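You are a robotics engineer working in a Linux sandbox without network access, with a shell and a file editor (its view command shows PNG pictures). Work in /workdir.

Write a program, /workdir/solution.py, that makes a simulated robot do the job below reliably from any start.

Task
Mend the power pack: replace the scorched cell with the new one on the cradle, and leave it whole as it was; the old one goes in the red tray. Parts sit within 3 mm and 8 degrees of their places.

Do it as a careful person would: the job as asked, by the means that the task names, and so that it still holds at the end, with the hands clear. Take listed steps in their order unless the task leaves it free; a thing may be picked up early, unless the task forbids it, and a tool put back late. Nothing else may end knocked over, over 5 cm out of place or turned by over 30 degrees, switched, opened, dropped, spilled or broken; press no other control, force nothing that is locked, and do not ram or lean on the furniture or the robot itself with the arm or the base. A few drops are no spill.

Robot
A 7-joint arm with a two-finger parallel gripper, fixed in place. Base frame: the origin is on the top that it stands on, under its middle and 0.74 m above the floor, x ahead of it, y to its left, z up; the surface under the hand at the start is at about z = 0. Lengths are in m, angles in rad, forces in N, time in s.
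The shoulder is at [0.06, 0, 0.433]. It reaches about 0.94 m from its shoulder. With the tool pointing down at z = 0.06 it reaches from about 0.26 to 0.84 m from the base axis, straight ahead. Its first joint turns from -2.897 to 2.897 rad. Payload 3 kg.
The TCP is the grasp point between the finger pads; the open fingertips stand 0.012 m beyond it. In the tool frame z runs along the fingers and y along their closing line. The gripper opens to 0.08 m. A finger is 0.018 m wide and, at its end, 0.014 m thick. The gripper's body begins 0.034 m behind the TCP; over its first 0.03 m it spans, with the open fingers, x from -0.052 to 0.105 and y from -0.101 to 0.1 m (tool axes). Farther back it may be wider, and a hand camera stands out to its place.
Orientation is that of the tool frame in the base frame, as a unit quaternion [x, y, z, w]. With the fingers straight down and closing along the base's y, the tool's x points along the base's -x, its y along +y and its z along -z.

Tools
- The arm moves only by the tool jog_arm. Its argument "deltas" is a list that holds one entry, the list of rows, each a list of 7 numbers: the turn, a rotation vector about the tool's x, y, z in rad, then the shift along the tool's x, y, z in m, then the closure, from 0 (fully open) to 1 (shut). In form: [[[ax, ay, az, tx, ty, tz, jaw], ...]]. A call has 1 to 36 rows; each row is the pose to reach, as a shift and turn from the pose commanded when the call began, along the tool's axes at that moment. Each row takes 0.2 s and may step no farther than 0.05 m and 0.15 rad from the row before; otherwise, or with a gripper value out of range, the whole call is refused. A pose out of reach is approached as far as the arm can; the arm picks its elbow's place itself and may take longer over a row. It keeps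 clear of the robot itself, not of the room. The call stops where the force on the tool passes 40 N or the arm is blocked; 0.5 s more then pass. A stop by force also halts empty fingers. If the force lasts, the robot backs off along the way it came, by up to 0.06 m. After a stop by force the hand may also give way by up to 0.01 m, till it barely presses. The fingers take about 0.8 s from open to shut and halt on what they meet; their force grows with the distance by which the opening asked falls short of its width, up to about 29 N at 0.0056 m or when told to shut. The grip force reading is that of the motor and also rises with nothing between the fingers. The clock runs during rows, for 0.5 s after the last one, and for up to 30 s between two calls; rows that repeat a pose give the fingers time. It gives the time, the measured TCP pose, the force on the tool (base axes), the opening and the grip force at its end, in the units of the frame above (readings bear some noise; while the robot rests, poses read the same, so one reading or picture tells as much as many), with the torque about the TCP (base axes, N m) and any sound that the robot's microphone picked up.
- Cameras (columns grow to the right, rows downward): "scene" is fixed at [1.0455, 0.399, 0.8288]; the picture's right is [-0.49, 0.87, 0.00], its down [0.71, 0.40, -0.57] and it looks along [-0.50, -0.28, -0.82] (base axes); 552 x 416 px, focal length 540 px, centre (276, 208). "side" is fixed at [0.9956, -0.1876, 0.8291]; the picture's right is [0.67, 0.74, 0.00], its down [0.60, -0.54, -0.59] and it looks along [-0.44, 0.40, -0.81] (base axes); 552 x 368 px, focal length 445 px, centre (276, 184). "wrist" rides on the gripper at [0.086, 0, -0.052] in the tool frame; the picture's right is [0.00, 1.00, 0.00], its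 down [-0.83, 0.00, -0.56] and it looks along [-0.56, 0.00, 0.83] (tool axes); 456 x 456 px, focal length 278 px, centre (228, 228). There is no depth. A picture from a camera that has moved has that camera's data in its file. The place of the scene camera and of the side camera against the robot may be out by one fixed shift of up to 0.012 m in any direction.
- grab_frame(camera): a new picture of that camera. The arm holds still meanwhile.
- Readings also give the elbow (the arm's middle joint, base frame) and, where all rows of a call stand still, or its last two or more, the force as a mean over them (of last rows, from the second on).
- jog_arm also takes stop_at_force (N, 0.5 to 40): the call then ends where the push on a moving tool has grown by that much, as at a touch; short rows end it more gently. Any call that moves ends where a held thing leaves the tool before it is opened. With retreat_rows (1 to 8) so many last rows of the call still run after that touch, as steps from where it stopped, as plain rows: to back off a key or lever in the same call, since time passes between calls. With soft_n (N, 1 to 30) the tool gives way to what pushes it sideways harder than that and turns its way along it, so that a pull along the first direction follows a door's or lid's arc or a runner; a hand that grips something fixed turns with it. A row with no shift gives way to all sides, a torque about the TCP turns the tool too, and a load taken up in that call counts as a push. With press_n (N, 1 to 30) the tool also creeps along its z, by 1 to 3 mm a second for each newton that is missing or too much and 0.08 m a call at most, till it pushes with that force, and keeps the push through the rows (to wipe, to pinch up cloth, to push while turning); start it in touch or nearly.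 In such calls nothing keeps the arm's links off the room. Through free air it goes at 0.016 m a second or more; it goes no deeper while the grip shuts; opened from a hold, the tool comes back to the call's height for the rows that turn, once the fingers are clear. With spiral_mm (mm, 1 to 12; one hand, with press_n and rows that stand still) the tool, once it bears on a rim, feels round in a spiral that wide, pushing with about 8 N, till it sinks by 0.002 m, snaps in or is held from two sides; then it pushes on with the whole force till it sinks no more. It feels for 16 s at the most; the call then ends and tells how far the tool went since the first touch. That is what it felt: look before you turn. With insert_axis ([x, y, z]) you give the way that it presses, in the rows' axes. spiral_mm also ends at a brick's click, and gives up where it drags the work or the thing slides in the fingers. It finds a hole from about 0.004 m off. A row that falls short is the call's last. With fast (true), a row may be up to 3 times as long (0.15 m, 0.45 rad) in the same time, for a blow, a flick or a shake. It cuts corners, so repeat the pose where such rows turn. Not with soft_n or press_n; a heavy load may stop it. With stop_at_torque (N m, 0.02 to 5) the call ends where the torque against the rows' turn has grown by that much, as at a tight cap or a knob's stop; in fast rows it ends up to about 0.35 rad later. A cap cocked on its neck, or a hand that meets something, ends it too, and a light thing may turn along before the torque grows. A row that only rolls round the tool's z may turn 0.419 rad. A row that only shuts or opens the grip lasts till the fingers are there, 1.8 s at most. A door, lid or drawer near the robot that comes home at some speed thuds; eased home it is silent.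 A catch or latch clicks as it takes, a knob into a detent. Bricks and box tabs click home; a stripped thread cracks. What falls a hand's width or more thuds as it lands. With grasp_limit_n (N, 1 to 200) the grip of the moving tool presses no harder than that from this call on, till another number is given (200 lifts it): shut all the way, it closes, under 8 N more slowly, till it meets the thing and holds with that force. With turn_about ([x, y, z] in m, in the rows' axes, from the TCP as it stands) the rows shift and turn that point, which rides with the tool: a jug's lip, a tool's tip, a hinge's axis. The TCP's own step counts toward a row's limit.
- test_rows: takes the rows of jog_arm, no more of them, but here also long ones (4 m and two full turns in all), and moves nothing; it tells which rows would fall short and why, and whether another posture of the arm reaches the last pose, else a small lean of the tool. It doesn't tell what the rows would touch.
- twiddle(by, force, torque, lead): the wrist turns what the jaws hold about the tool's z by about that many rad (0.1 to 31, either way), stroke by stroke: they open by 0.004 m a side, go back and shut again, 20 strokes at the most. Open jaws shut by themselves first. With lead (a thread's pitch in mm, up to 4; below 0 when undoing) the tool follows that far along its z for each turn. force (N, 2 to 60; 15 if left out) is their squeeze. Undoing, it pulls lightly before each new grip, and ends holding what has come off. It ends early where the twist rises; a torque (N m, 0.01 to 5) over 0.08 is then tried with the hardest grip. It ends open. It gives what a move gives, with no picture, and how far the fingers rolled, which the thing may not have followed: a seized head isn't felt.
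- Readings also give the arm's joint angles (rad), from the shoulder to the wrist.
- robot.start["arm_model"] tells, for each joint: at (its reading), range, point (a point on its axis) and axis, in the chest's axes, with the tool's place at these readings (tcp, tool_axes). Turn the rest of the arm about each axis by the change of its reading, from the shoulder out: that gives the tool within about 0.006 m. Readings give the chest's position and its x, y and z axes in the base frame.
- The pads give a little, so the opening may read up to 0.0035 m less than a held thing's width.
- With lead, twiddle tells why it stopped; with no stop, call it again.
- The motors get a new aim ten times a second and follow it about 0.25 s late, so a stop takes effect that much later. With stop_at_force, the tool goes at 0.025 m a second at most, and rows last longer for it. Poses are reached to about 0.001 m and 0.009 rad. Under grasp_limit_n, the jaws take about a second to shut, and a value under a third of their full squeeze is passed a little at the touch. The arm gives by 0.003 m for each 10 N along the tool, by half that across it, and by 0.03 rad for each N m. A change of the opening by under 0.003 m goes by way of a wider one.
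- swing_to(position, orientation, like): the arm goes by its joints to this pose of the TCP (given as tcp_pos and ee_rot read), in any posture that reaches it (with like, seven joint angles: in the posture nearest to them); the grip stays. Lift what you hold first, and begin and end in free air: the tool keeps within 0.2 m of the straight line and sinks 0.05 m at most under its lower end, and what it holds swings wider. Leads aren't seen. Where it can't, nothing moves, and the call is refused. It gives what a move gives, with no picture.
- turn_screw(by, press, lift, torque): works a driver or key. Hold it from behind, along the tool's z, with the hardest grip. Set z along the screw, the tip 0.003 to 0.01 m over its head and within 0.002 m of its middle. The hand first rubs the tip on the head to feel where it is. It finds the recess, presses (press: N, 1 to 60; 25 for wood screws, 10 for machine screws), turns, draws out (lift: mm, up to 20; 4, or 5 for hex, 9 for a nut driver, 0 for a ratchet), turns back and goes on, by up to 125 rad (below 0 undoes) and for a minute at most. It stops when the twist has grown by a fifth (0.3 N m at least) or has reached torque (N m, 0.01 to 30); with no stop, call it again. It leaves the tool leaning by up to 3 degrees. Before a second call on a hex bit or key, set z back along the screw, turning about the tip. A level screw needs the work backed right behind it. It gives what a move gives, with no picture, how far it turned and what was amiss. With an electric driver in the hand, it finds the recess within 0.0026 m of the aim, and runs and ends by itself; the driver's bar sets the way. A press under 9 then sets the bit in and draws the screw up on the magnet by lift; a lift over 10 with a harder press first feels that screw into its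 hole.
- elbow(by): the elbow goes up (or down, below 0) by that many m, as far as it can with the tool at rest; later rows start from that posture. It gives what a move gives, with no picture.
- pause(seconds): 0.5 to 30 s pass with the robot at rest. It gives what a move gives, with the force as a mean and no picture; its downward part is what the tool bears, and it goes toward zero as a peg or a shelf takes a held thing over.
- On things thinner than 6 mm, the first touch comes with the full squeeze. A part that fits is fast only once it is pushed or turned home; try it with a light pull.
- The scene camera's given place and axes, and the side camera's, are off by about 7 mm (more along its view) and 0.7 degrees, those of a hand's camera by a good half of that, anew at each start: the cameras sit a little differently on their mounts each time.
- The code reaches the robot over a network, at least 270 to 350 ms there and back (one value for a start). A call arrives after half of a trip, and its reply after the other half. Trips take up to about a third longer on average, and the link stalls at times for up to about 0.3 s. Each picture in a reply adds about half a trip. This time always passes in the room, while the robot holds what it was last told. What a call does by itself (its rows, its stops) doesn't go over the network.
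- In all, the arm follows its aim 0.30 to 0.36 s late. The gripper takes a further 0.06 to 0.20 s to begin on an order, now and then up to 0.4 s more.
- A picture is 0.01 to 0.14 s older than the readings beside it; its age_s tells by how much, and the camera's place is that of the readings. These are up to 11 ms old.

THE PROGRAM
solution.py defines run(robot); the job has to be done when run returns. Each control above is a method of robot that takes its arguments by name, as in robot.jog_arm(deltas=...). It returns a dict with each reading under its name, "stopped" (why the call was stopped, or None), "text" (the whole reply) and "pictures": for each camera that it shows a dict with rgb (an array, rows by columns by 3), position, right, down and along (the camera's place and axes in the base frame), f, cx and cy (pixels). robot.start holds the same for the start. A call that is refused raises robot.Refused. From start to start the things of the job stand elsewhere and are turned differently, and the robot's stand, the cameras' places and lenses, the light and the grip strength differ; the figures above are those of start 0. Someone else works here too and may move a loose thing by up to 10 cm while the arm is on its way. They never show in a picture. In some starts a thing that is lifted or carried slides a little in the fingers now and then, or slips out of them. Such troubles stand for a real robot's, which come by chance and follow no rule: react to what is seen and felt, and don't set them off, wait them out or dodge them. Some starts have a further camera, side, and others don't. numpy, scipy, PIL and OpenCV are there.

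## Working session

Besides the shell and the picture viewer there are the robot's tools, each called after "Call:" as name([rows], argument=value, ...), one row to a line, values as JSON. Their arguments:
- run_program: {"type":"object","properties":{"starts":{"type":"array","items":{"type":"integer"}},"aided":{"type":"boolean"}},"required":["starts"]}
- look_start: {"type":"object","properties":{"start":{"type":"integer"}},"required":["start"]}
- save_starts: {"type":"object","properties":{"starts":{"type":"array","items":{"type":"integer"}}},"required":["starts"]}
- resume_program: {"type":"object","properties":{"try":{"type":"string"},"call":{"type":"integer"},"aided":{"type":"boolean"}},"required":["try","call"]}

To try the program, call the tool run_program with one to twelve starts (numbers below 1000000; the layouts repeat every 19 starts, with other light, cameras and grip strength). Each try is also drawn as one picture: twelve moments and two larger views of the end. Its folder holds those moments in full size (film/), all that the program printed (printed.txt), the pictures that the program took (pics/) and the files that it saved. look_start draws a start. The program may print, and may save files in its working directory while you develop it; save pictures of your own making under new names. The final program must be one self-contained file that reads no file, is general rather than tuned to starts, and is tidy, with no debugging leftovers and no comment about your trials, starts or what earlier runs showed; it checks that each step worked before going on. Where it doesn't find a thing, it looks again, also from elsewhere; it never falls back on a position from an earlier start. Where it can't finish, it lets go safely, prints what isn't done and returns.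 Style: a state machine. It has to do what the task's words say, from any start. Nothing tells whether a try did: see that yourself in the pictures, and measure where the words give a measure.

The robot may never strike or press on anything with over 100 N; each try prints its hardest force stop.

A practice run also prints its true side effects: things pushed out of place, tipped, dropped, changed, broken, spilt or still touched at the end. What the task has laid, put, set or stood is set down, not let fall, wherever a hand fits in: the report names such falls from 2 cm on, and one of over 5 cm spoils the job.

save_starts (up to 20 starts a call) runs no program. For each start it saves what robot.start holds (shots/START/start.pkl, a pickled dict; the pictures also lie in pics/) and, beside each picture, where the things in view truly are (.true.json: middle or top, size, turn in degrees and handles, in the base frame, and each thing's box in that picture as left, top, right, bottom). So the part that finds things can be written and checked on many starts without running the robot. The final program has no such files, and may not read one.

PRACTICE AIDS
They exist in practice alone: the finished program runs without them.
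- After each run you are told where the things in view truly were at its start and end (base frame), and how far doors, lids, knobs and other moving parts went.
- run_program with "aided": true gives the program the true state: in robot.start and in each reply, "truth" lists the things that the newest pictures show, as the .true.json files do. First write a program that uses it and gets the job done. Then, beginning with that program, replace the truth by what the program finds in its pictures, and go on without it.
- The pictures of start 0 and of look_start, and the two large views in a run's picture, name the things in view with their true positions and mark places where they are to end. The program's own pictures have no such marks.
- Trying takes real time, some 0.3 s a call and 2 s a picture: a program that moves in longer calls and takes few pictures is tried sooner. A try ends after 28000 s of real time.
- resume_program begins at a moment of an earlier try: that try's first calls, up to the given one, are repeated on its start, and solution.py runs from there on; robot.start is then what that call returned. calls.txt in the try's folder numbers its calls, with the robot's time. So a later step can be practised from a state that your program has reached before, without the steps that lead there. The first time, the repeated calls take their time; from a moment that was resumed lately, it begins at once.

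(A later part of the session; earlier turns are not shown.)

View /tmp/a.png

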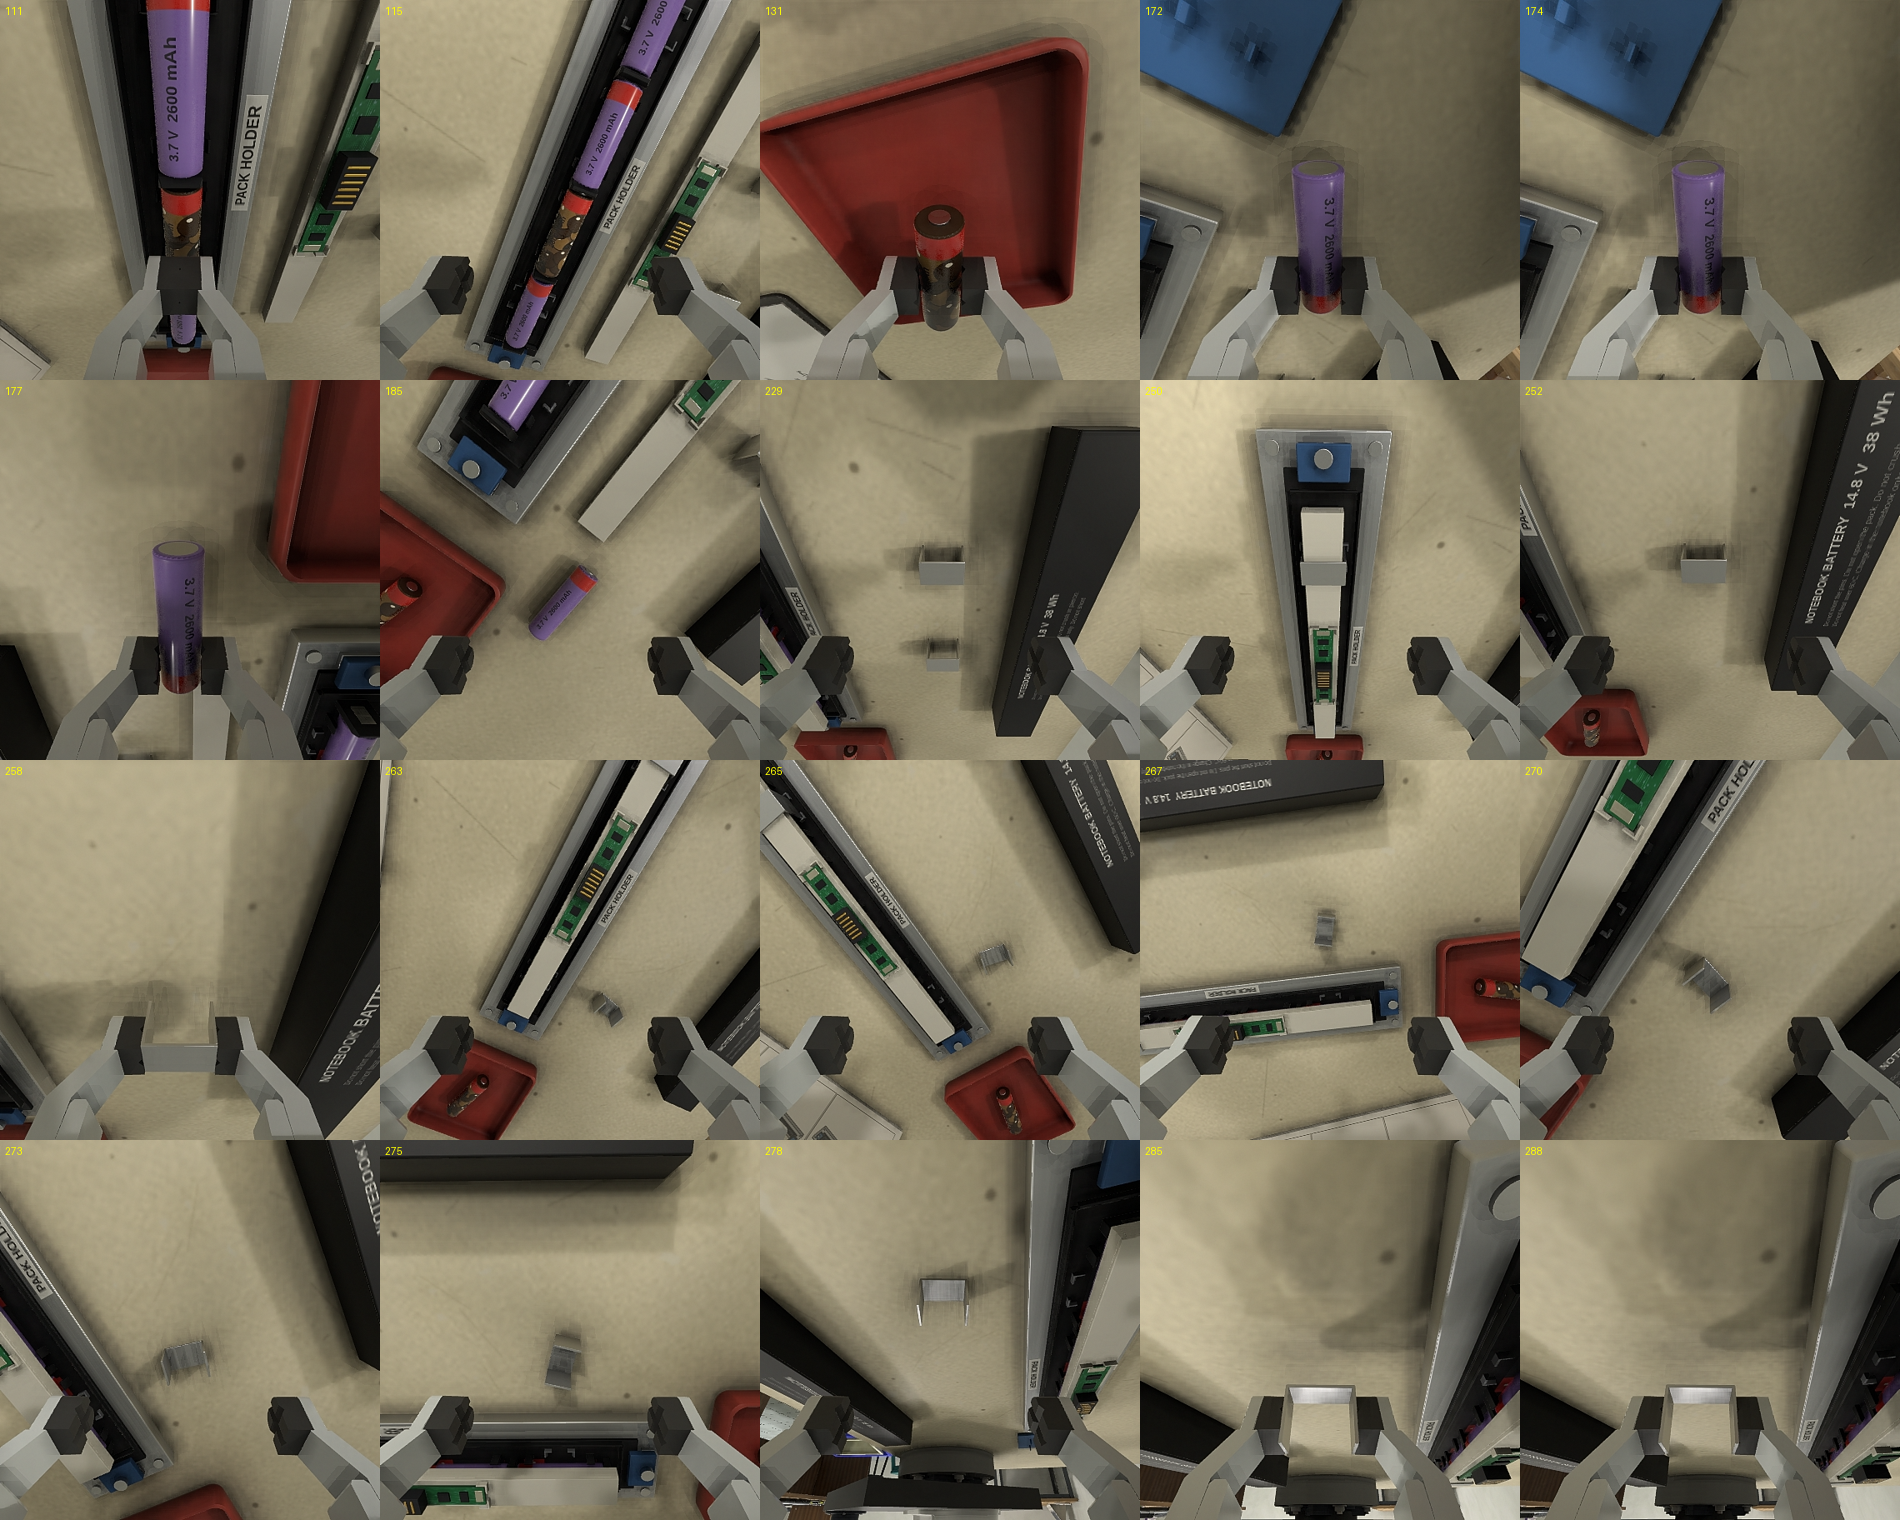

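View /tmp/b.png

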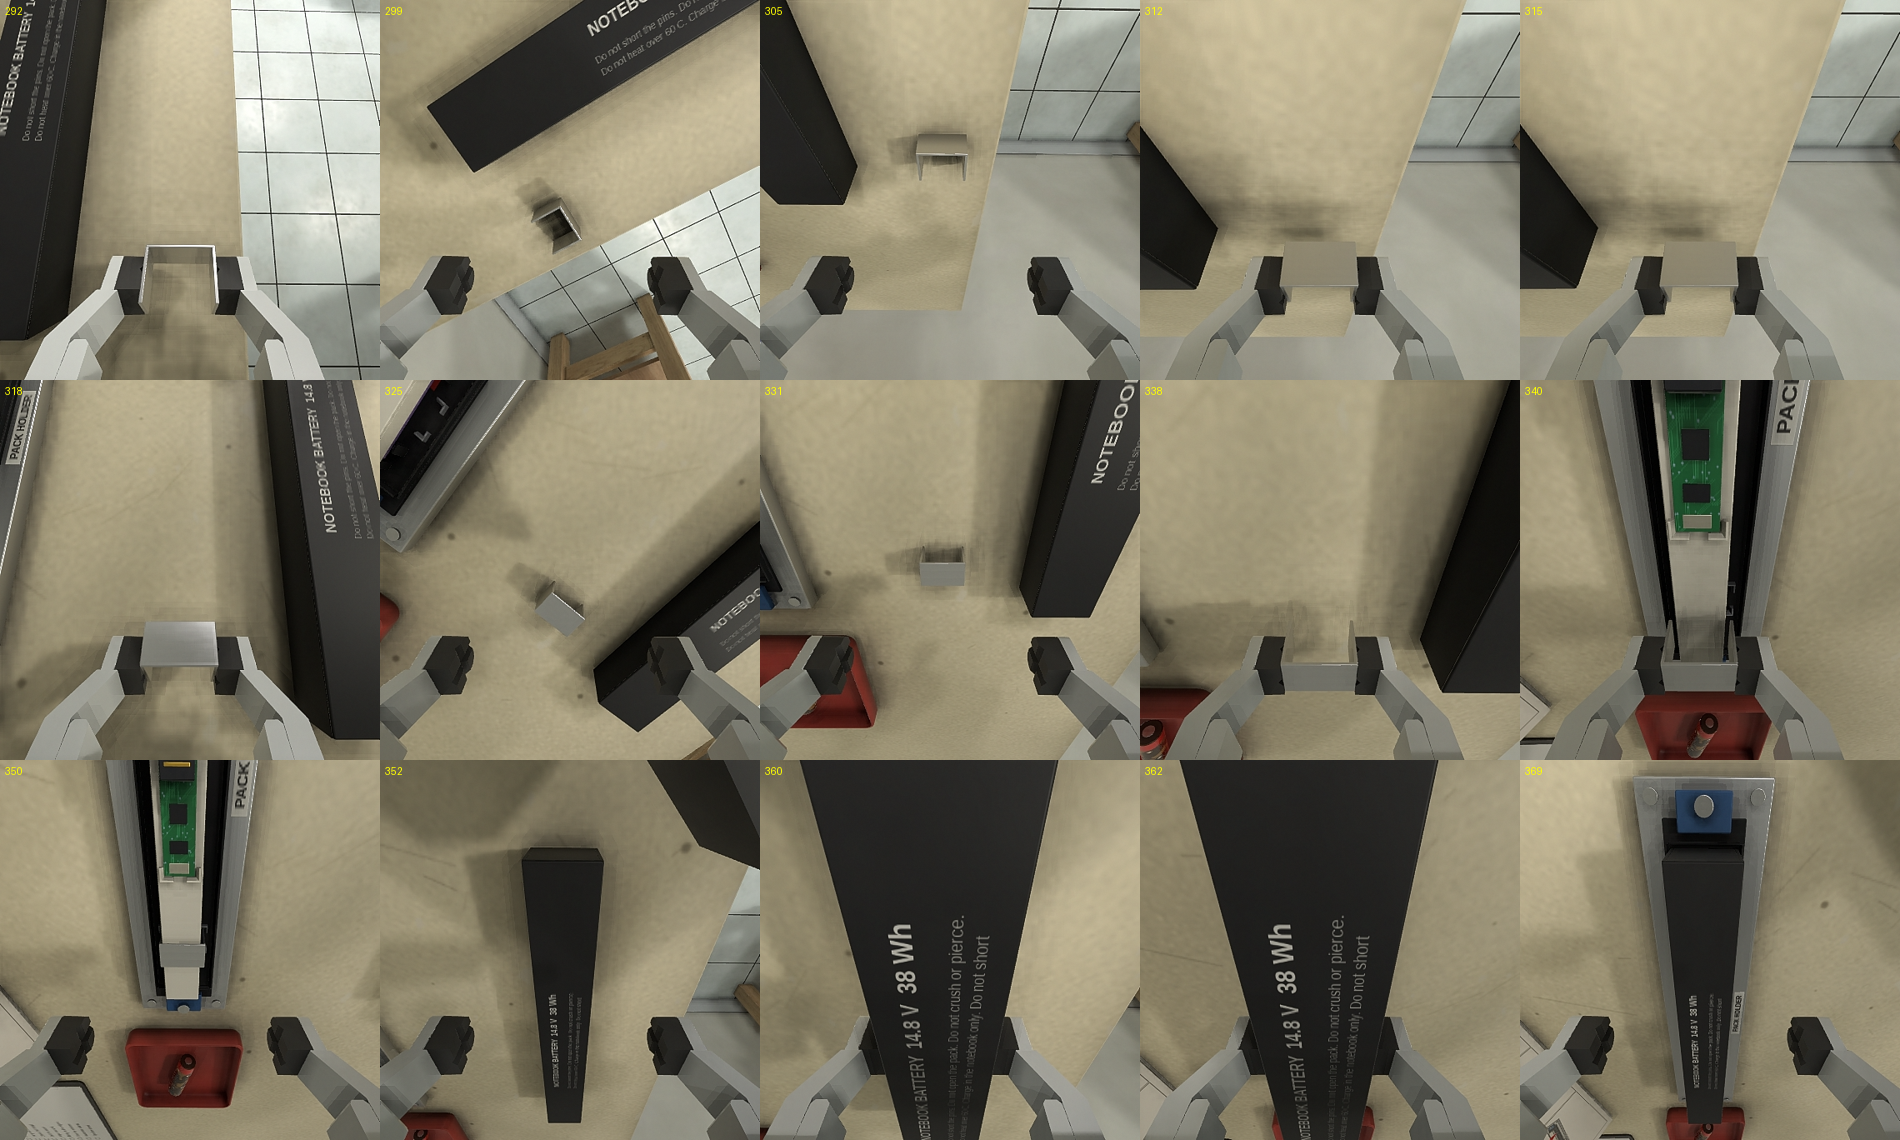

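```bash
cd /workdir; cat mk.sh; cat lg.sh; wc -l dev/src/*; cat dev/src/f_job.py
```

```text
#!/bin/sh
# mk.sh [dev]
cd /workdir
if [ "$1" = dev ]; then cat src/[a-z]_*.py > solution.py; else cat src/[a-y]_*.py > solution.py; fi
python3 -m py_compile solution.py && wc -l solution.py; rm -rf __pycache__
#!/bin/sh
# lg.sh run t0 t1
awk -v a=$2 -v b=$3 '/^ *[0-9]+\.[0-9] c[0-9]+/{t=$1} t>=a&&t<=b' /workdir/runs/$1/log.txt | grep -v "^ *heard" | cut -c1-200wc: 'dev/src/*': No such file or directory
cat: dev/src/f_job.py: No such file or directory
```

```bash
cd /workdir; wc -l src/*; sed -n 1,420p src/f_job.py
```

```text
   94 src/a_head.py
  153 src/b_models.py
  258 src/c_vision.py
  221 src/d_arm.py
  251 src/e_bench.py
  701 src/f_job.py
  137 src/z_hook.py
 1815 total


# --------------------------------------------------------------------------------------------- job

BAY_PLACES = (-0.1065, -0.0355, 0.0355, 0.1065)
POCKET = pose(z=0.0095)     # the board's place on the retainer

# What tells a bar's top from its hollow underside: white lettering on the cover, no shadow on the retainer.
# Seen at least this steeply, such a percentile of these points is brighter than a threshold, which is given
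# for a face that looks sideways and for one that looks up.
Top = namedtuple('Top', 'steepness percentile points thresholds')
TOPS = {'cover': Top(0.2, 97, lattice((-0.045, -0.008, 0.017), (0.045, 0.008, 0.017), 0.002), (-1.55, -0.8)),
        'retainer': Top(0.5, 15, np.vstack([lattice((x, -0.008, 0.0045), (x + 0.064, 0.008, 0.0045), 0.004)
                                            for x in (-0.13, 0.066)]), (-0.29, -0.29))}

MOST_STATES, MOST_SETBACKS = 400, 25
FOUND = 0.55            # the share of a part's edges that a picture has to show where it is expected
RECOGNISED = 0.66       # the same where it is not

Grip = namedtuple('Grip', 'cost rank face opening tool held')


def overhead(place, height, turn=0.0, back=0.0):
    """A tool pose that has the camera look down on a place from the robot's side, turned by so much."""
    spot = pose(*place[:2, 3], height, yaw=azimuth(place) + math.pi + turn) @ pose(back)
    return within_reach(spot @ DOWN @ pose(pitch=0.3) @ pose(*-HAND_CAMERA[:3, 3]))


def apart(shape, first, second):
    """The farthest that a corner of a shape moves from one pose to another."""
    return norm(apply(first, shape.corners) - apply(second, shape.corners), axis=1).max()


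def share_of(views, material, points):
    """How much these points in the room look like a material."""
    values = np.concatenate([view.read(view.likeness(material), points) for view in views])
    return np.nansum(values) / max(np.isfinite(values).sum(), 1)


def red_end_first(views, place):
    """A cell's pose, turned end for end if its red band lies behind."""
    band = lattice((0.023, -0.003, 0.008), (0.029, 0.003, 0.008), 0.002)
    return max((place, place @ HALF_TURN), key=lambda way: share_of(views, 'red', apply(way, band)))


def top_misplaced(views, top, place):
    """Whether a bar at this pose would have its top where the views show its hollow."""
    votes = 0
    for view, side in itertools.product(views, (1, -1)):
        eye = (inv(place) @ view.eye)[:3, 3]
        light = view.read(view.tone[..., 0], apply(place, side * top.points))
        if side * eye[2] - top.points[0, 2] > top.steepness * norm(eye) and np.isfinite(light).mean() > 0.4:
            threshold = np.interp(side * place[2, 2], (0, 1), top.thresholds)
            votes += side * np.sign(np.nanpercentile(light, top.percentile) - threshold)
    return votes < 0


def squared(held):
    """The pose that a thing takes between flat pads: centred, and with its y along their closing line."""
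    across = held[:3, 1] * np.sign(held[1, 1])
    result = pose(0, 0, 0, *np.cross(across, (0, 1, 0))) @ held
    result[:3, 3] = held[:3, 3] * (1, 0, 1)
    return result


class Job:
    """The state machine. Each state is a method that returns the next state."""

    def __init__(self, robot):
        self.robot, self.arm = robot, Arm(robot)
        self.bench = self.part = self.goal = None
        self.plan = []
        self.setbacks = self.misses = self.searches = 0

    def run(self):
        """Step through the states. A setback leads to recovery; too many of them end the job."""
        state = self.survey
        for _ in range(MOST_STATES):
            try:
                state = state()
            except (Trouble, self.robot.Refused) as trouble:
                print(f'Setback: {trouble}.')
                self.setbacks += 1
                state = self.recover if self.setbacks < MOST_SETBACKS else self.give_up
            except Failure as failure:
                print(f'Stopping: {failure}.')
                state = self.give_up
            if state in (None, self.give_up):
                break
        if state:
            self.give_up()

    # ---- helpers

    def load(self):
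        return self.part if self.part and self.part.held is not None else None

    def go(self, goal, roughly=False):
        """Take the hand, and its load, to the goal or as near over it as is free."""
        arm, bench, load = self.arm, self.bench, self.load()
        arm.untwist(bench.pack @ pose(0, bench.side * 0.15))
        arm.travel(bench.route(arm.aim, bench.cleared(goal, arm.opening, load), arm.opening, load), roughly)

    def look_from(self, tool):
        self.go(tool, roughly=True)
        return self.arm.look()

    def look_round(self, place, height):
        """Three views of a place, from different sides."""
        if not self.load():
            self.arm.opening = FULL_OPENING
        return [self.look_from(overhead(place, height, turn, 0.45 * height)) for turn in (0.8, -0.3, -1.4)]

    def look_over(self, part, grip):
        """A view from just over a grip that shows the part's near end well."""
        self.arm.opening = FULL_OPENING
        return self.look_from(raised(grip, 0.07) @ pose(max(part.shape.high[0] - 0.06, 0)))

    def blockers(self, part):
        return [(thing.shape, thing.place) for thing in self.bench.things
                if thing not in (part, self.bays, self.tray) and thing.place is not None]

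    def twins(self, part):
        """Where the other things of the part's shape lie."""
        others = [other.place for other, _ in self.plan if other is not part and other.place is not None
                  and (other.kind is part.kind or other.is_cell and part.is_cell)]
        if part.is_cell:
            bays = [self.bench.pack @ pose(x, 0, 0.024) for x in BAY_PLACES]
            others += [bay for bay in bays if norm((bay - part.seat)[:3, 3]) > 0.01]
        return others

    def in_twin(self, part, points):
        """Which points lie in another thing of the part's shape."""
        inside = np.zeros(len(points), bool)
        for twin in self.twins(part):
            inside |= (abs(apply(inv(twin), points)) < part.shape.high + 0.004).all(1)
        return inside

    def in_tray(self, place):
        return (abs(apply(inv(self.tray.place), place[:3, 3])) < (0.065, 0.055, 0.018)).all()

    def ahead(self, part):
        """The heading of a part's seat in the pack: none or half a turn."""
        return math.pi * (part.seat[:3, 0] @ self.bench.pack[:3, 0] < 0)

    def grips(self, part, place, lying):
        """The ways to grip a part that lies so. Their rank is that of the face they can lay it on."""
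        crosswise = not part.is_bar and max(lying[2, 2], abs(lying[2, 1])) > 0.5
        faces = [lying, pose(yaw=math.pi / 2) @ lying] if crosswise else [lying]
        for face, turn, pitch in itertools.product(faces, (0, math.pi), (0, -0.15, 0.15, -0.3, 0.3, 0.5, *LEANS)):
            frame, (low, high) = place @ inv(face), part.extent(face)
            if part in (self.retainer, self.board):     # if it lies askew, the hand stays level and goes deeper
                frame = raised(frame @ pose(roll=-bank(frame)), -high[1] * abs(math.sin(bank(frame))))
            rise = (part.kind.rise + 0.003 * abs(pitch) if face[2, 2] > 0.5 else
                    max(low[2] + 0.016, high[2] - (0.005 if part.is_bar else 0.011)))
            lean = pose(yaw=turn) @ DOWN @ pose(pitch=pitch)
            rank, span = part.laying(inv(lean) @ face)[0], part.span(inv(frame) @ place)
            cost = (3 * abs(pitch) + 8 * rank + 0.2 * (turn != self.ahead(part))
                    + 4 * (face is not lying and face[2, 2] > 0.5))
            shifts = np.arange(-6, 7) * 0.018 if high[0] > 0.1 else np.arange(-2, 3) * high[0] / 4
            rolls = ((0, -0.15, 0.15) if part.is_cell and face is lying else
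                     (0, -bank(frame)) if abs(bank(frame)) > 0.1 else (0,))
            for shift, roll, room in itertools.product(shifts, rolls, (ROOM, 0.008)):
                yield Grip(cost + 25 * abs(shift) + 2 * abs(roll) + (room < 0.01), rank, face,
                           round(span + room, 4), frame @ pose(shift, 0, rise, roll=roll) @ lean,
                           inv(pose(shift, 0, rise) @ lean) @ face)

    def suits_seat(self, part, held, spare=0.0):
        """Whether a part that is held so can go straight into its seat, with some travel to spare."""
        tool = part.seat @ inv(held)
        return (tool[2, 2] < -math.cos(0.17) and abs(held[1, 1]) > 0.9
                and abs(held[0, 3]) < (0.045 if part.is_bar else 0.012) - spare
                and self.arm.reaches(raised(tool, -spare)))

    def choose_grip(self, part):
        """The best grip that has room and is in reach; None if other things leave no room for one."""
        bench, grips = self.bench, []
        ways = list(self.grips(part, part.place, part.face))
        for opening in {grip.opening for grip in ways}:
            group = [grip for grip in ways if grip.opening == opening]
            tools, hand = [grip.tool for grip in group], hand_points(opening)
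            doubts = np.maximum(bench.depths(tools, hand, 0.002, bench.things), 0) * (part.at != 'seat')
            depths = bench.depths(tools, hand, 0.002, [part, part.is_cell and self.bays]) * (part.at != 'seat')
            for grip, doubt, depth in zip(group, doubts, depths):
                failures = sum(norm(vector(inv(tried) @ grip.tool) * (10, 10, 10, 1, 1, 1)) < 0.1
                               for tried in (part.place @ inv(held) for held in part.poor_holds))
                if depth < doubt + 0.001:
                    grips.append(grip._replace(cost=grip.cost + 120 * min(doubt, 0.2) + 2 * failures))
        grips.sort(key=lambda grip: grip.cost)
        direct = (grip for grip in grips if self.goal == 'seat' and grip.cost < grips[0].cost + 3
                  and self.suits_seat(part, grip.held, 0.005))
        return next((grip for grip in itertools.chain(direct, grips)
                     if self.arm.reaches(raised(grip.tool, 0.025), grip.tool)), None)

    def has_room(self, part, spot):
        """Whether the hand can let go of its part at this spot, and then grip it again or set it upright."""
        hand = hand_points(max(part.width, part.kind.width) + ROOM)

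        def fits(tool):
            return wrist_allows(tool) and self.bench.depths([tool], hand, 0.006, [part], -1)[0] < 0

        if not (self.bench.is_free(part, spot, 0.012) and fits(spot @ inv(part.held))):
            return False
        if spot[2, 2] > 0.5:
            return fits(spot @ pose(z=part.kind.rise, yaw=self.ahead(part)) @ DOWN)
        if part.is_bar:
            return bool(self.bench.rolls(part, spot, 0.012))
        rank, face, _ = part.laying(part.held)
        return any(grip.rank < rank and grip.opening > part.width + 0.01 and slack(grip.tool) > 0.01 and fits(grip.tool)
                   for grip in self.grips(part, part.resting(spot @ inv(face), face), face))

    def table_spot(self, part):
        """A free pose on the table for the held part that the arm reaches, away from the new cell."""
        lying, shun = part.laying(part.held)[2], self.bench.pack if part is self.new else self.new.place
        for turn in self.ahead(part) + np.array([0, -0.5, 0.5, 1]) * math.pi:
            spots = (spot for spot in self.bench.spots(part, pose(yaw=turn) @ lying, shun)
                     if self.has_room(part, spot))
            for spot in itertools.islice(spots, 0, 120, 8):
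                tool = spot @ inv(part.held)
                if self.arm.reaches(raised(tool, 0.03), tool):
                    return spot
        raise Failure(f'there is no room on the table for the {part.name}')

    def tray_spot(self, part):
        """A pose in the tray for the held cell that the arm reaches."""
        inward = pose(*self.tray.place[:3, 3], yaw=azimuth(self.tray.place) + math.pi)
        ahead = HALF_TURN if part.held[0, 0] < 0 else UPRIGHT
        for shift, lean in ((0, 0), (0.012, 0), (0.022, 0), (0.02, 0.15), (0.02, 0.3), (0.02, 0.5)):
            spot = inward @ pose(shift, 0, 0.013 + 0.03 * lean, pitch=lean) @ ahead
            tool = spot @ inv(part.held)
            if self.arm.reaches(raised(tool, 0.03), raised(tool, -0.006)):
                return spot
        raise Failure('the tray is out of reach')

    def find_tray(self, views, around):
        ground = Ground(around, 0.5, 0.004)
        score, place = ground.rectangles(ground.evidence(views, 'red', 0.015),
                                         ground.evidence(views, 'table', 0), (0.14, 0.12), 0.01)[0]
        if score > 0.25:
            self.tray.place = place

    def possible_fit(self, views, guess, spread, axes=None):
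        """A fit of the part whose support is cut by as much of it as would lie inside other things."""
        part, blockers = self.part, self.blockers(self.part)
        fit = align(views, part.shape, guess, spread, blockers, axes)
        body = apply(fit.pose, part.shape.edges['point'] if fit.pose[2, 2] > 0.7 else part.points())
        buried = [body[:, 2] < -0.002, *(other.buries(apply(inv(where), body), 0.002) for other, where in blockers)]
        twin = self.in_twin(part, fit.pose[None, :3, 3])[0]
        return fit._replace(support=fit.support - np.any(buried, 0).mean() - twin)

    def rated_fit(self, views, face, guess):
        """A rating of how likely it is that the part lies near this guess, with the fit and the face."""
        part = self.part
        spread = (0.02, 0.015, 0.01, 0 if part.is_cell else 0.25, 0.15, 0.3)
        fit = self.possible_fit(views, guess, spread, level(guess @ inv(face)))
        body = apply(fit.pose, part.points())
        afloat = ramp(body[:, 2].min() - self.bench.tops(body, 0.003, [part]).max(), 0.0025, 0.0075)
        unturned = fit.pose[:3, 2] @ part.place[:3, 2] > 0.7
        inverted = part.name in TOPS and top_misplaced(views, TOPS[part.name], fit.pose)
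        lettered = part is self.cover and face[2, 2] > 0.5 and not inverted
        return fit.support - 0.2 * afloat + 0.03 * unturned - 0.1 * inverted + 0.1 * lettered, fit, face

    def best_fit(self, views, lead):
        """The likeliest fit of the part near a lead, and the face that it then lies on."""
        ranking = [self.rated_fit(views, *guess) for guess in self.bench.guesses(self.part, lead)]
        _, fit, face = max(ranking, key=itemgetter(0))
        if not self.part.is_bar:
            return fit, face
        quarters = [pose(roll=quarter * math.pi / 2) for quarter in range(4)]      # its faces look much alike
        ranking += [self.rated_fit(views, face @ roll, fit.pose @ roll) for roll in quarters]
        _, fit, face = max(ranking, key=itemgetter(0))
        return self.refit_bar(views, fit, face), face

    def refit_bar(self, views, fit, face):
        """A bar's long edges tell little of how far it has slid along them, or of whether it lies flat."""
        slides = [self.possible_fit(views, fit.pose @ pose(x), (0.015, 0.002, 0.002, 0.03, 0.02, 0.02))
                  for x in np.linspace(-0.1, 0.1, 9)]
        fit = max(fit, *slides, key=lambda slid: slid.support - 0.3 * norm((slid.pose - fit.pose)[:3, 3]))
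        part, frame = self.part, level(fit.pose @ inv(face))
        flats = [self.possible_fit(views, flat, (0.004, 0.005, 0.002, 0, 0, 0.02), frame)
                 for flat in (part.resting(frame, face), at_height(frame, part.seat[2, 3] + 0.001) @ face)
                 if apart(part.shape, flat, fit.pose) < 0.015]
        return max([fit, *flats], key=lambda other: other.support + 0.1 * (1 + self.misses) * (other is not fit))

    def check_hold(self):
        """See how the part sits between the fingers."""
        arm, part = self.arm, self.part
        view = arm.look()
        if abs(arm.width - part.width) > 0.003:
            raise Trouble(f'the {part.name} is not in the fingers')
        along = 0.006 if part is not self.cover else 0      # the cover's ends are out of sight
        fit = align([view], part.shape, arm.tool @ part.held, (along, 0.0005, 0.01, 0.003, 0.2, 0.003),
                    self.blockers(part), arm.tool @ pose(*part.held[:3, 3]))
        if fit.support > FOUND - 0.1 * (part in self.clips):      # the fingers hide much of a clip
            part.held = inv(arm.tool) @ fit.pose
        part.place = arm.tool @ part.held
        return view

    def check_board(self, views):
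        """See whether the board still rides in its pocket on the retainer."""
        board, retainer = self.board, self.retainer
        pocket = retainer.place @ POCKET
        if board.place is None:
            fit = align(views, BOARD, pocket, (0.004, 0.003, 0.001, 0, 0, 0.04))
            if fit.support < FOUND or apart(BOARD, fit.pose, pocket) > 0.003:
                board.place, board.at, board.leads = pocket, None, [pocket]
        retainer.shape = RETAINER if board.place is None else BARE_RETAINER

    def let_go(self):
        arm, part = self.arm, self.part
        part.place, part.held = arm.tool @ part.held, None
        arm.set_fingers(part.width + ROOM)
        arm.rise(0.04)

    # ---- states

    def survey(self):
        """Find the pack, and map the table round it from above."""
        arm = self.arm
        views = [View(picture, Camera()) for name, picture in self.robot.start['pictures'].items()
                 if name != 'wrist']
        ground = Ground(pose(*SHOULDER), 0.8, 0.005)
        seen = views + [arm.first_view]
        pack = ground.rectangles(ground.evidence(seen, 'black', 0.035), ground.evidence(seen, 'table', 0),
                                 (0.31, 0.045), 0.035)[0][1]
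        if pack[:2, 0] @ (SHOULDER - pack[:2, 3]) < 0:
            pack = pack @ HALF_TURN
        arm.opening, above = FULL_OPENING, []
        for x, y in ((0.15, -0.17), (-0.05, -0.17), (-0.05, 0.24), (0.15, 0.22)):
            arm.untwist(pack)
            high = at_height(arm.aim, max(arm.aim[2, 3], 0.39))
            arm.travel(line(arm.aim, high) + line(high, overhead(pack @ pose(x, y), 0.47)), roughly=True)
            above.append(arm.look(relearn=not above))
        fit = align(above, CLOSED_PACK, pack, (0.03, 0.03, 0, 0, 0, 0.07))
        self.bench = Bench(fit.pose, above + views)
        self.overview = above
        return self.calibrate

    def calibrate(self):
        """Learn the pack's exact pose and the hand camera's seat on its mount from close views."""
        camera, bench = self.arm.camera, self.bench
        across = bench.side * 1.3
        views = [self.look_from(bench.pack @ pose(x, bench.side * y, z, yaw=turn) @ DOWN)
                 for x, y, z, turn in ((0.05, 0, 0.25, 0), (0.08, 0.03, 0.15, across),
                                       (-0.1, 0.03, 0.15, across), (-0.17, 0, 0.11, 0), (0.105, 0, 0.11, 0))]
        fits = []
        for depth in np.linspace(-0.004, 0.004, 9):
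            fit, camera.mount = Fit(bench.pack, 0, None), pose(z=depth)
            for shift, turn in ((0.008, 0.015), (0.002, 0.005)):
                fit = align(views, CLOSED_PACK, fit.pose, (shift, shift, 0, 0, 0, turn, *[shift] * 3, *[turn] * 3))
                camera.mount = camera.mount @ fit.mount
            fits.append(fit._replace(mount=camera.mount))
        good = [fit for fit in fits if fit.support > max(other.support for other in fits) - 0.015]
        bench.pack, support, camera.mount = min(
            good, key=lambda fit: sum(apart(HOLDER, fit.pose, other.pose) for other in good))
        if support < RECOGNISED:
            raise Trouble('the pack is not where it seemed to be')
        return self.take_stock

    def take_stock(self):
        """List the parts and their goals, and find the new cell and the tray."""
        bench, pack = self.bench, self.bench.pack
        self.old, self.new = Part('scorched cell', None, (-0.2, 0.1)), Part('new cell', None, (-0.2, 0.1), 'aside')
        self.retainer = Part('retainer', pack @ pose(z=0.0315), (-0.01, 0.082))
        self.board = Part('board', self.retainer.seat @ POCKET, (-0.2, 0.16))
        self.clips = [Part('clip', pack @ pose(x, 0, 0.0265), (x / 2, 0.14)) for x in (0.1065, -0.1065)]
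        self.cover = Part('cover', pack @ pose(z=0.032), (-0.02, 0.22))
        self.board.place = None         # it rides on the retainer, whose shape includes it
        self.plan = [(self.old, 'tray')]
        self.plan += [(part, 'seat') for part in (self.new, self.retainer, self.board, *self.clips, self.cover)]
        self.bays, self.tray = Thing('cells', BAYS, pack), Thing('tray', TRAY)
        bench.things = [Thing('stand', STAND, np.eye(4)), Thing('holder', HOLDER, pack), self.bays, self.tray,
                        *(part for part, _ in self.plan)]
        self.find_tray(self.overview, pack)
        if self.tray.place is None:
            raise Trouble('the tray is nowhere to be seen')
        ground = Ground(pack, 0.5, 0.004)
        spots = ground.rectangles(ground.evidence(self.overview, 'purple', 0.012),
                                  ground.evidence(self.overview, 'table', 0), (0.052, 0.014), 0.016, 2)
        self.new.leads = [raised(spot, 0.009) for _, spot in spots]
        self.new.place = self.new.leads[0]
        return self.next_step

    def next_step(self):
        """Take up the first part that is not at its goal, after all that belongs over it is out of the way."""
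        waiting = [index for index, (part, goal) in enumerate(self.plan) if part.at != goal]
        if not waiting:
            return self.finish
        over = [part for part, _ in self.plan[waiting[0] + 1:]
                if part.at != 'aside' and part.place is not None]
        self.part, self.goal = (over[-1], 'aside') if over else self.plan[waiting[0]]
        self.searches = 0
        if self.part.seat is None:
            return self.inspect_cells if self.part is self.old else self.read_polarity
        return self.identify if self.part.leads else self.locate

    def inspect_cells(self):
        """The scorched cell is the one that has lost its purple."""
        pack = self.bench.pack
        views = [self.look_from(pack @ pose(x, 0, 0.14) @ DOWN) for x in (0.08, -0.06)]
        top = lattice((-0.018, -0.003, 0.032), (0.018, 0.003, 0.032), 0.002)
        shares = sorted((share_of(views, 'purple', apply(pack @ pose(x), top)), x) for x in BAY_PLACES)
        if shares[0][0] > 0.7 * shares[1][0]:
            raise Trouble('no one cell stands out as scorched')
        self.old.seat = self.old.place = red_end_first(views, pack @ pose(shares[0][1], 0, 0.024))
        return self.next_step

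    def read_polarity(self):
        """The new cell's red end goes to the red plus mark in the empty bay."""
        bay = self.old.seat
        view = self.look_from(self.bench.pack @ pose((inv(self.bench.pack) @ bay)[0, 3], 0, 0.1) @ DOWN)
        mark = lattice((0.015, -0.005, -0.0085), (0.024, 0.005, -0.0085), 0.001)
        shares = [share_of([view], 'red', apply(way, mark)) for way in (bay, bay @ HALF_TURN)]
        self.new.seat = (bay @ HALF_TURN if shares[1] > shares[0] + 0.2 else bay) @ pose(0.0008)
        return self.next_step

    def locate(self):
        """Look at the part from just over its grip."""
        part, grip = self.part, self.choose_grip(self.part)
        if grip is None:
```

```bash
cd /workdir; sed -n 421,1000p src/f_job.py
```

```text
            return self.nudge
        view = self.look_over(part, grip.tool)
        fit = align([view], part.shape, part.place, (0.006, 0.006, 0, 0, 0, 0.05), self.blockers(part),
                    level(part.place @ inv(part.face)))
        if fit.support < FOUND:
            return self.search
        part.place = fit.pose
        fallen = part.is_bar and part.face[2, 2] < 0.5 and tilt(part.place @ inv(part.face)) < 0.01
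        return self.tip if fallen and self.bench.rolls(part, part.place, 0.004) else self.grasp

    def nudge(self):
        """Draw the part into the open, with the shut fingertips on its top. A loose board may go along."""
        arm, bench, part = self.arm, self.bench, self.part
        loose = [part, self.board] if part is self.retainer and self.board.place is not None else [part]
        frame, body = level(part.place @ inv(part.face)), apply(part.place, part.points())
        top, hand = body[:, 2].max(), hand_points(part.width + 0.008)
        touches = [at_height(frame, top + 0.012) @ pose(yaw=turn * math.pi / 2) @ DOWN for turn in range(4)]
        touches = [touch for touch in touches if arm.reaches(touch)]
        grips = [grip.tool for grip in self.grips(part, part.resting(frame, part.face), part.face)
                 if grip.face is part.face and grip.opening < part.width + 0.01 and tilt(grip.tool) < 0.01]
        passable = max(top / 3, min(bench.tops(body, -0.001, loose).max(), top - 0.005))
        shifts = [shift for shift in sorted(lattice((-0.08, -0.08, 0), (0.08, 0.08, 0), 0.005), key=norm)
                  if touches and norm(shift) > 0.008]
        for margin, shift in itertools.product((0.01, 0.003), shifts):
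            way = (body + share * shift for share in np.linspace(0.2, 1, 5))
            tools = [tool for tool in (pose(*shift) @ grip for grip in grips) if slack(tool) > 0.02]
            if (tools and not any(bench.tops(points, -0.001, loose).max() > passable for points in way)
                    and bench.depths(tools, hand, margin, loose).min() < 0):
                break
        else:
            raise Failure(f'the fingers can neither get round the {part.name} nor move it')
        touch = touches[bench.depths(touches, hand_points(0), 0.002, [part]).argmin()]
        arm.opening = 0.0
        self.go(touch)
        if not arm.feel(at_height(touch, frame[2, 3] + 0.01), 2) or arm.tool[2, 3] > touch[2, 3] + 0.008:
            raise Trouble(f'the {part.name} is not under the fingers')
        arm.follow(line(arm.aim, pose(*shift) @ arm.aim, 0.004), press_n=3, stop_at_force=15)
        part.place = pose(*shift) @ part.place
        for thing in loose:
            thing.at, thing.leads = None, [thing.place]
        raise Trouble(f'the {part.name} lay too close to something')

    def grasp(self):
        """Feel down to the grip, and see by the opening that the fingers have closed on the part."""
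        arm, bench, part = self.arm, self.bench, self.part
        choice = self.choose_grip(part)
        if choice is None:
            return self.nudge
        part.face, arm.opening, grip = choice.face, choice.opening, choice.tool
        part.poor_holds.append(inv(grip) @ part.place)
        gate = drawn_back(grip, 0.024)
        self.go(gate)
        arm.settle(within_reach(at_height(gate, arm.aim[2, 3])), 0.0012)
        way = line(arm.aim, gate, 0.01) + line(gate, grip, 0.01)
        if arm.follow(way, stop_at_force=6) and arm.tool[2, 3] > grip[2, 3] + 0.003:
            raise Trouble(f'the fingers met something over the {part.name}')
        bench.admit(grip, arm.opening)
        arm.settle(grip, 0.001, 2)
        arm.set_fingers(0.0)
        if abs(arm.width - part.width) > 0.002:
            arm.set_fingers(choice.opening)
            raise Trouble(f'the fingers did not close on the {part.name}')
        frame = part.place @ inv(part.face)
        if part.is_bar and tilt(frame) > 0.15:      # it may be pinched by its edges
            self.goal, self.misses = 'aside', self.misses + 1
        part.held = squared(inv(arm.tool) @ frame) @ part.face
        part.at, part.poor_holds = None, part.poor_holds[:-1]
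        return self.lift

    def lift(self):
        """Raise the part until it is clear, and see that it has come along."""
        arm, part = self.arm, self.part
        top = self.bench.cleared(arm.aim, arm.width, part)
        if part.kind.snaps and arm.follow(line(arm.aim, raised(arm.aim, 0.006), 0.003)):
            raise Trouble(f'the {part.name} does not come off')
        arm.travel(line(arm.aim, top, 0.02), roughly=True)
        self.check_hold()
        return self.carry

    def carry(self):
        """Take the part to just over its goal; or to the table, if it has to be gripped afresh for that."""
        part = self.part
        crosswise = abs(part.held[1, 1]) < 0.9
        if self.goal == 'seat' and not self.suits_seat(part, part.held) or self.goal == 'tray' and crosswise:
            part.poor_holds.append(part.held)
            self.goal = 'aside'
            raise Trouble(f'the {part.name} needs a better grip')
        self.target = (part.seat if self.goal == 'seat' else
                       self.table_spot(part) if self.goal == 'aside' else self.tray_spot(part))
        tool = self.target @ inv(part.held)
        self.bench.admit(tool, part.width + ROOM)
        self.go(tool)
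        return self.insert if self.goal == 'seat' else self.set_down

    def set_down(self):
        """Lower the part until the table or the tray bears it."""
        arm, part = self.arm, self.part
        view = self.check_hold()
        floor = apply(at_height(level(self.target), 0.004), lattice((-0.035, -0.03, 0), (0.035, 0.03, 0), 0.005))
        if self.goal == 'tray' and share_of([view], 'red', floor) < 0.5:
            return self.seek_tray
        tool = self.target @ inv(part.held)
        if not arm.feel(raised(tool, 0.005), 3):
            arm.feel(raised(tool, -0.012), 3, 0.002)
        if arm.tool[2, 3] > tool[2, 3] + 0.008:
            arm.rise(0.02)
            if self.goal == 'tray':
                return self.seek_tray
            self.bench.doubtful.append(self.target)
            raise Trouble(f'something lies under the {part.name}')
        self.let_go()
        if part.is_cell or self.target[2, 2] < 0.999 or self.misses:
            part.leads = [part.place]
        else:
            part.place, part.face = at_height(level(part.place), self.target[2, 3]), UPRIGHT
        part.at = 'aside'
        return self.next_step

    def tip(self):
        """Roll a bar that has fallen over on to its next face."""
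        arm, part = self.arm, self.part
        way, tipped = self.bench.rolls(part, part.place, 0.004)[0]
        arm.opening = part.kind.width + ROOM
        self.go(way[0])
        arm.feel(raised(way[0], 0.004), 6)
        arm.settle(raised(way[0], 0.004), 0.0005)
        arm.feel(raised(way[0], -0.002), 3, 0.001)
        depth = np.clip(way[0][2, 3] - arm.tool[2, 3] + 0.001, 0, 0.0025)
        arm.follow([raised(tool, -depth) for tool in way], stop_at_force=15)
        part.place, part.leads = tipped, [tipped]
        raise Trouble(f'the {part.name} had fallen over')

    def seek_tray(self):
        """The tray has been moved: find it again."""
        self.find_tray(self.look_round(self.tray.place, 0.32), self.tray.place)
        raise Trouble('the tray was not under the hand')

    def insert(self):
        """Lower the part into its seat, squaring it up at each stage."""
        arm, part, retainer = self.arm, self.part, self.retainer
        view, aside = self.check_hold(), 0.0
        if part in self.clips:      # its legs have to pass the retainer, wherever that lies
            fit = align([view], retainer.shape, retainer.place, (0.002, 0.003, 0.002, 0.3, 0, 0.01),
                        self.blockers(retainer))
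            top = inv(part.seat) @ fit.pose @ pose(z=0.004)
            aside = top[1, 3] - top[0, 3] * top[1, 0] / top[0, 0]
            if fit.support < FOUND or abs(aside) > 0.003 or tilt(top) > 0.2:
                retainer.at, retainer.leads, self.goal = None, [retainer.place], 'aside'
                raise Trouble('the retainer has shifted')
        tool, start = part.seat @ inv(part.held), arm.aim[2, 3]
        arm.sounds = ''
        for height in part.kind.stages:
            stage = part.seat @ pose(0, aside * (height > 0.01), height) @ inv(part.held)
            if arm.feel(stage, 4):
                break
            arm.settle(stage, 0.0005)
        else:
            arm.feel(raised(tool, -0.004), 8)
        if 'snap' in arm.sounds if part.kind.snaps else arm.tool[2, 3] < tool[2, 3] + 0.004:
            self.let_go()
            return self.verify
        arm.travel(line(arm.aim, at_height(tool, start + 0.004), 0.02))
        self.misses += 1
        if self.misses % 3 == 0:
            self.goal = 'aside'
        raise Trouble(f'the {part.name} did not go in')

    def verify(self):
        """See that the part lies in its seat."""
        part = self.part
        view = self.look_over(part, at_height(level(self.arm.aim), part.seat[2, 3] + part.kind.rise) @ DOWN)
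        fit = align([view], part.shape, part.seat, (0.003, 0.003, 0.002, 0, 0.01, 0.02), self.blockers(part))
        if fit.support < FOUND or apart(part.shape, fit.pose, part.seat) > 0.006:
            raise Trouble(f'the {part.name} is not in its seat')
        part.place, part.at, self.misses = at_height(level(fit.pose), part.seat[2, 3]), 'seat', 0
        if part is self.board:
            part.place = None
        if part in (self.board, self.retainer):
            self.board.seat = self.retainer.place @ POCKET
            self.check_board([view])
        return self.next_step

    def recover(self):
        """Go on with the part if it is still held; if not, back away and look for it."""
        arm, part = self.arm, self.part
        if part is None:
            return self.survey
        if self.load():
            if abs(arm.width - part.width) < 0.003:
                return self.lift
            part.place, part.held = arm.tool @ part.held, None
        elif part.place is not None and not part.leads:
            part.leads = [part.place]
        if arm.width > 0.004:
            arm.set_fingers(min(max(arm.width + 0.008, arm.opening), FULL_OPENING))
        arm.rise(0.04)
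        if part.place is None or part.seat is None:
            return self.next_step
        return self.identify if part.leads else self.search

    def search(self):
        """Look round the part's last known place for what may be it, from higher up each time."""
        bench, part = self.bench, self.part
        self.searches += 1
        if self.searches > 1 and part is self.board and self.retainer.at != 'seat':
            part.place = None           # it may lie under the retainer; it is missed again when that has moved
            bench.doubtful.append(self.retainer.place)
            return self.next_step
        if self.searches > 4:
            raise Failure(f'the {part.name} is nowhere to be seen')
        height = 0.18 + 0.06 * self.searches
        last = part.resting(part.place, UPRIGHT)
        part.place, part.face, part.at = last, UPRIGHT, None
        views = self.look_round(last, height)
        ground = Ground(last, height + part.shape.high[0], 0.003)
        free = (bench.tops(ground.points, 0.004, [part]) == 0) & bench.ground.lookup(bench.bare, ground.points)
        unknown = ~self.in_twin(part, ground.points + (0, 0, 0.02))
        spots = [(0.2, last), (0.15, part.seat @ pose(0, bench.side * 0.028)), (0.15, part.seat)]
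        for trust, inside in (
                (1.0, ground.covered(views, 19 if part in self.clips else 3) * free.reshape(ground.shape)),
                (0.5, ground.evidence(views, part.kind.material, 0.02) * unknown.reshape(ground.shape))):
            spots += [(trust * score / (1 + 4 * norm((spot - last)[:2, 3])), spot) for score, spot
                      in ground.rectangles(inside, 1 - inside, 2 * part.shape.high[:2], 0.01, 3) if score > 0.1]
        for _, spot in sorted(spots, key=lambda entry: -entry[0]):
            if all(norm((spot - lead)[:2, 3]) > 0.015 for lead in part.leads):
                part.leads.append(spot)
        return self.identify

    def identify(self):
        """Look closely at the likeliest lead, and try the part there in each way that it can lie."""
        part = self.part
        if part is self.retainer:
            part.shape = BARE_RETAINER
        lead = part.leads[0]
        for _ in range(2):
            views = self.look_round(lead, 0.15 + 0.6 * part.shape.high[0])
            fit, face = self.best_fit(views, lead)
            if fit.support < RECOGNISED or norm((fit.pose - lead)[:2, 3]) < 0.03:
                break
            lead = fit.pose
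        part.leads.pop(0)
        if fit.support < RECOGNISED:
            return self.identify if part.leads else self.search
        frame, resting = fit.pose @ inv(face), -part.extent(face)[0][2]
        if part.is_cell:
            frame = level(frame) @ pose(pitch=-math.asin(frame[2, 0]))
        elif fit.pose[:3, 0] @ part.place[:3, 0] < 0:       # its ends look alike: take the smaller turn
            frame, face = frame @ HALF_TURN, HALF_TURN @ face @ HALF_TURN
        if apart(part.shape, frame, at_height(level(frame), resting)) < 0.004:
            frame = at_height(level(frame), resting)
        part.place, part.face, part.leads, self.searches = frame @ face, face, [], 0
        if part is self.retainer:
            self.check_board(views)
        if part is self.old and self.in_tray(part.place):
            part.at = 'tray'
        if part is self.board and part.place[2, 3] < 0.009:     # on the table it is over nothing
            part.at = 'aside'
        return self.next_step

    def finish(self):
        self.arm.rise(0.06)
        print('The pack is mended.')

    def give_up(self):
        """Set down what is held, back away, and say what is left to do."""
        arm, self.goal = self.arm, 'aside'
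        mishaps = (Trouble, Failure, self.robot.Refused)
        with contextlib.suppress(*mishaps):
            if self.load():
                self.lift()()
        with contextlib.suppress(*mishaps):
            if self.load():
                arm.feel(at_height(arm.aim, 0.01), 3)
            arm.set_fingers(min(arm.width + ROOM, FULL_OPENING))
            arm.rise(0.08)
        left = [f'the {part.name} is not in its {goal}' for part, goal in self.plan if part.at != goal]
        print(f'Not done: {"; ".join(left) or "the pack is untouched"}.')


def run(robot):
    Job(robot).run()
```

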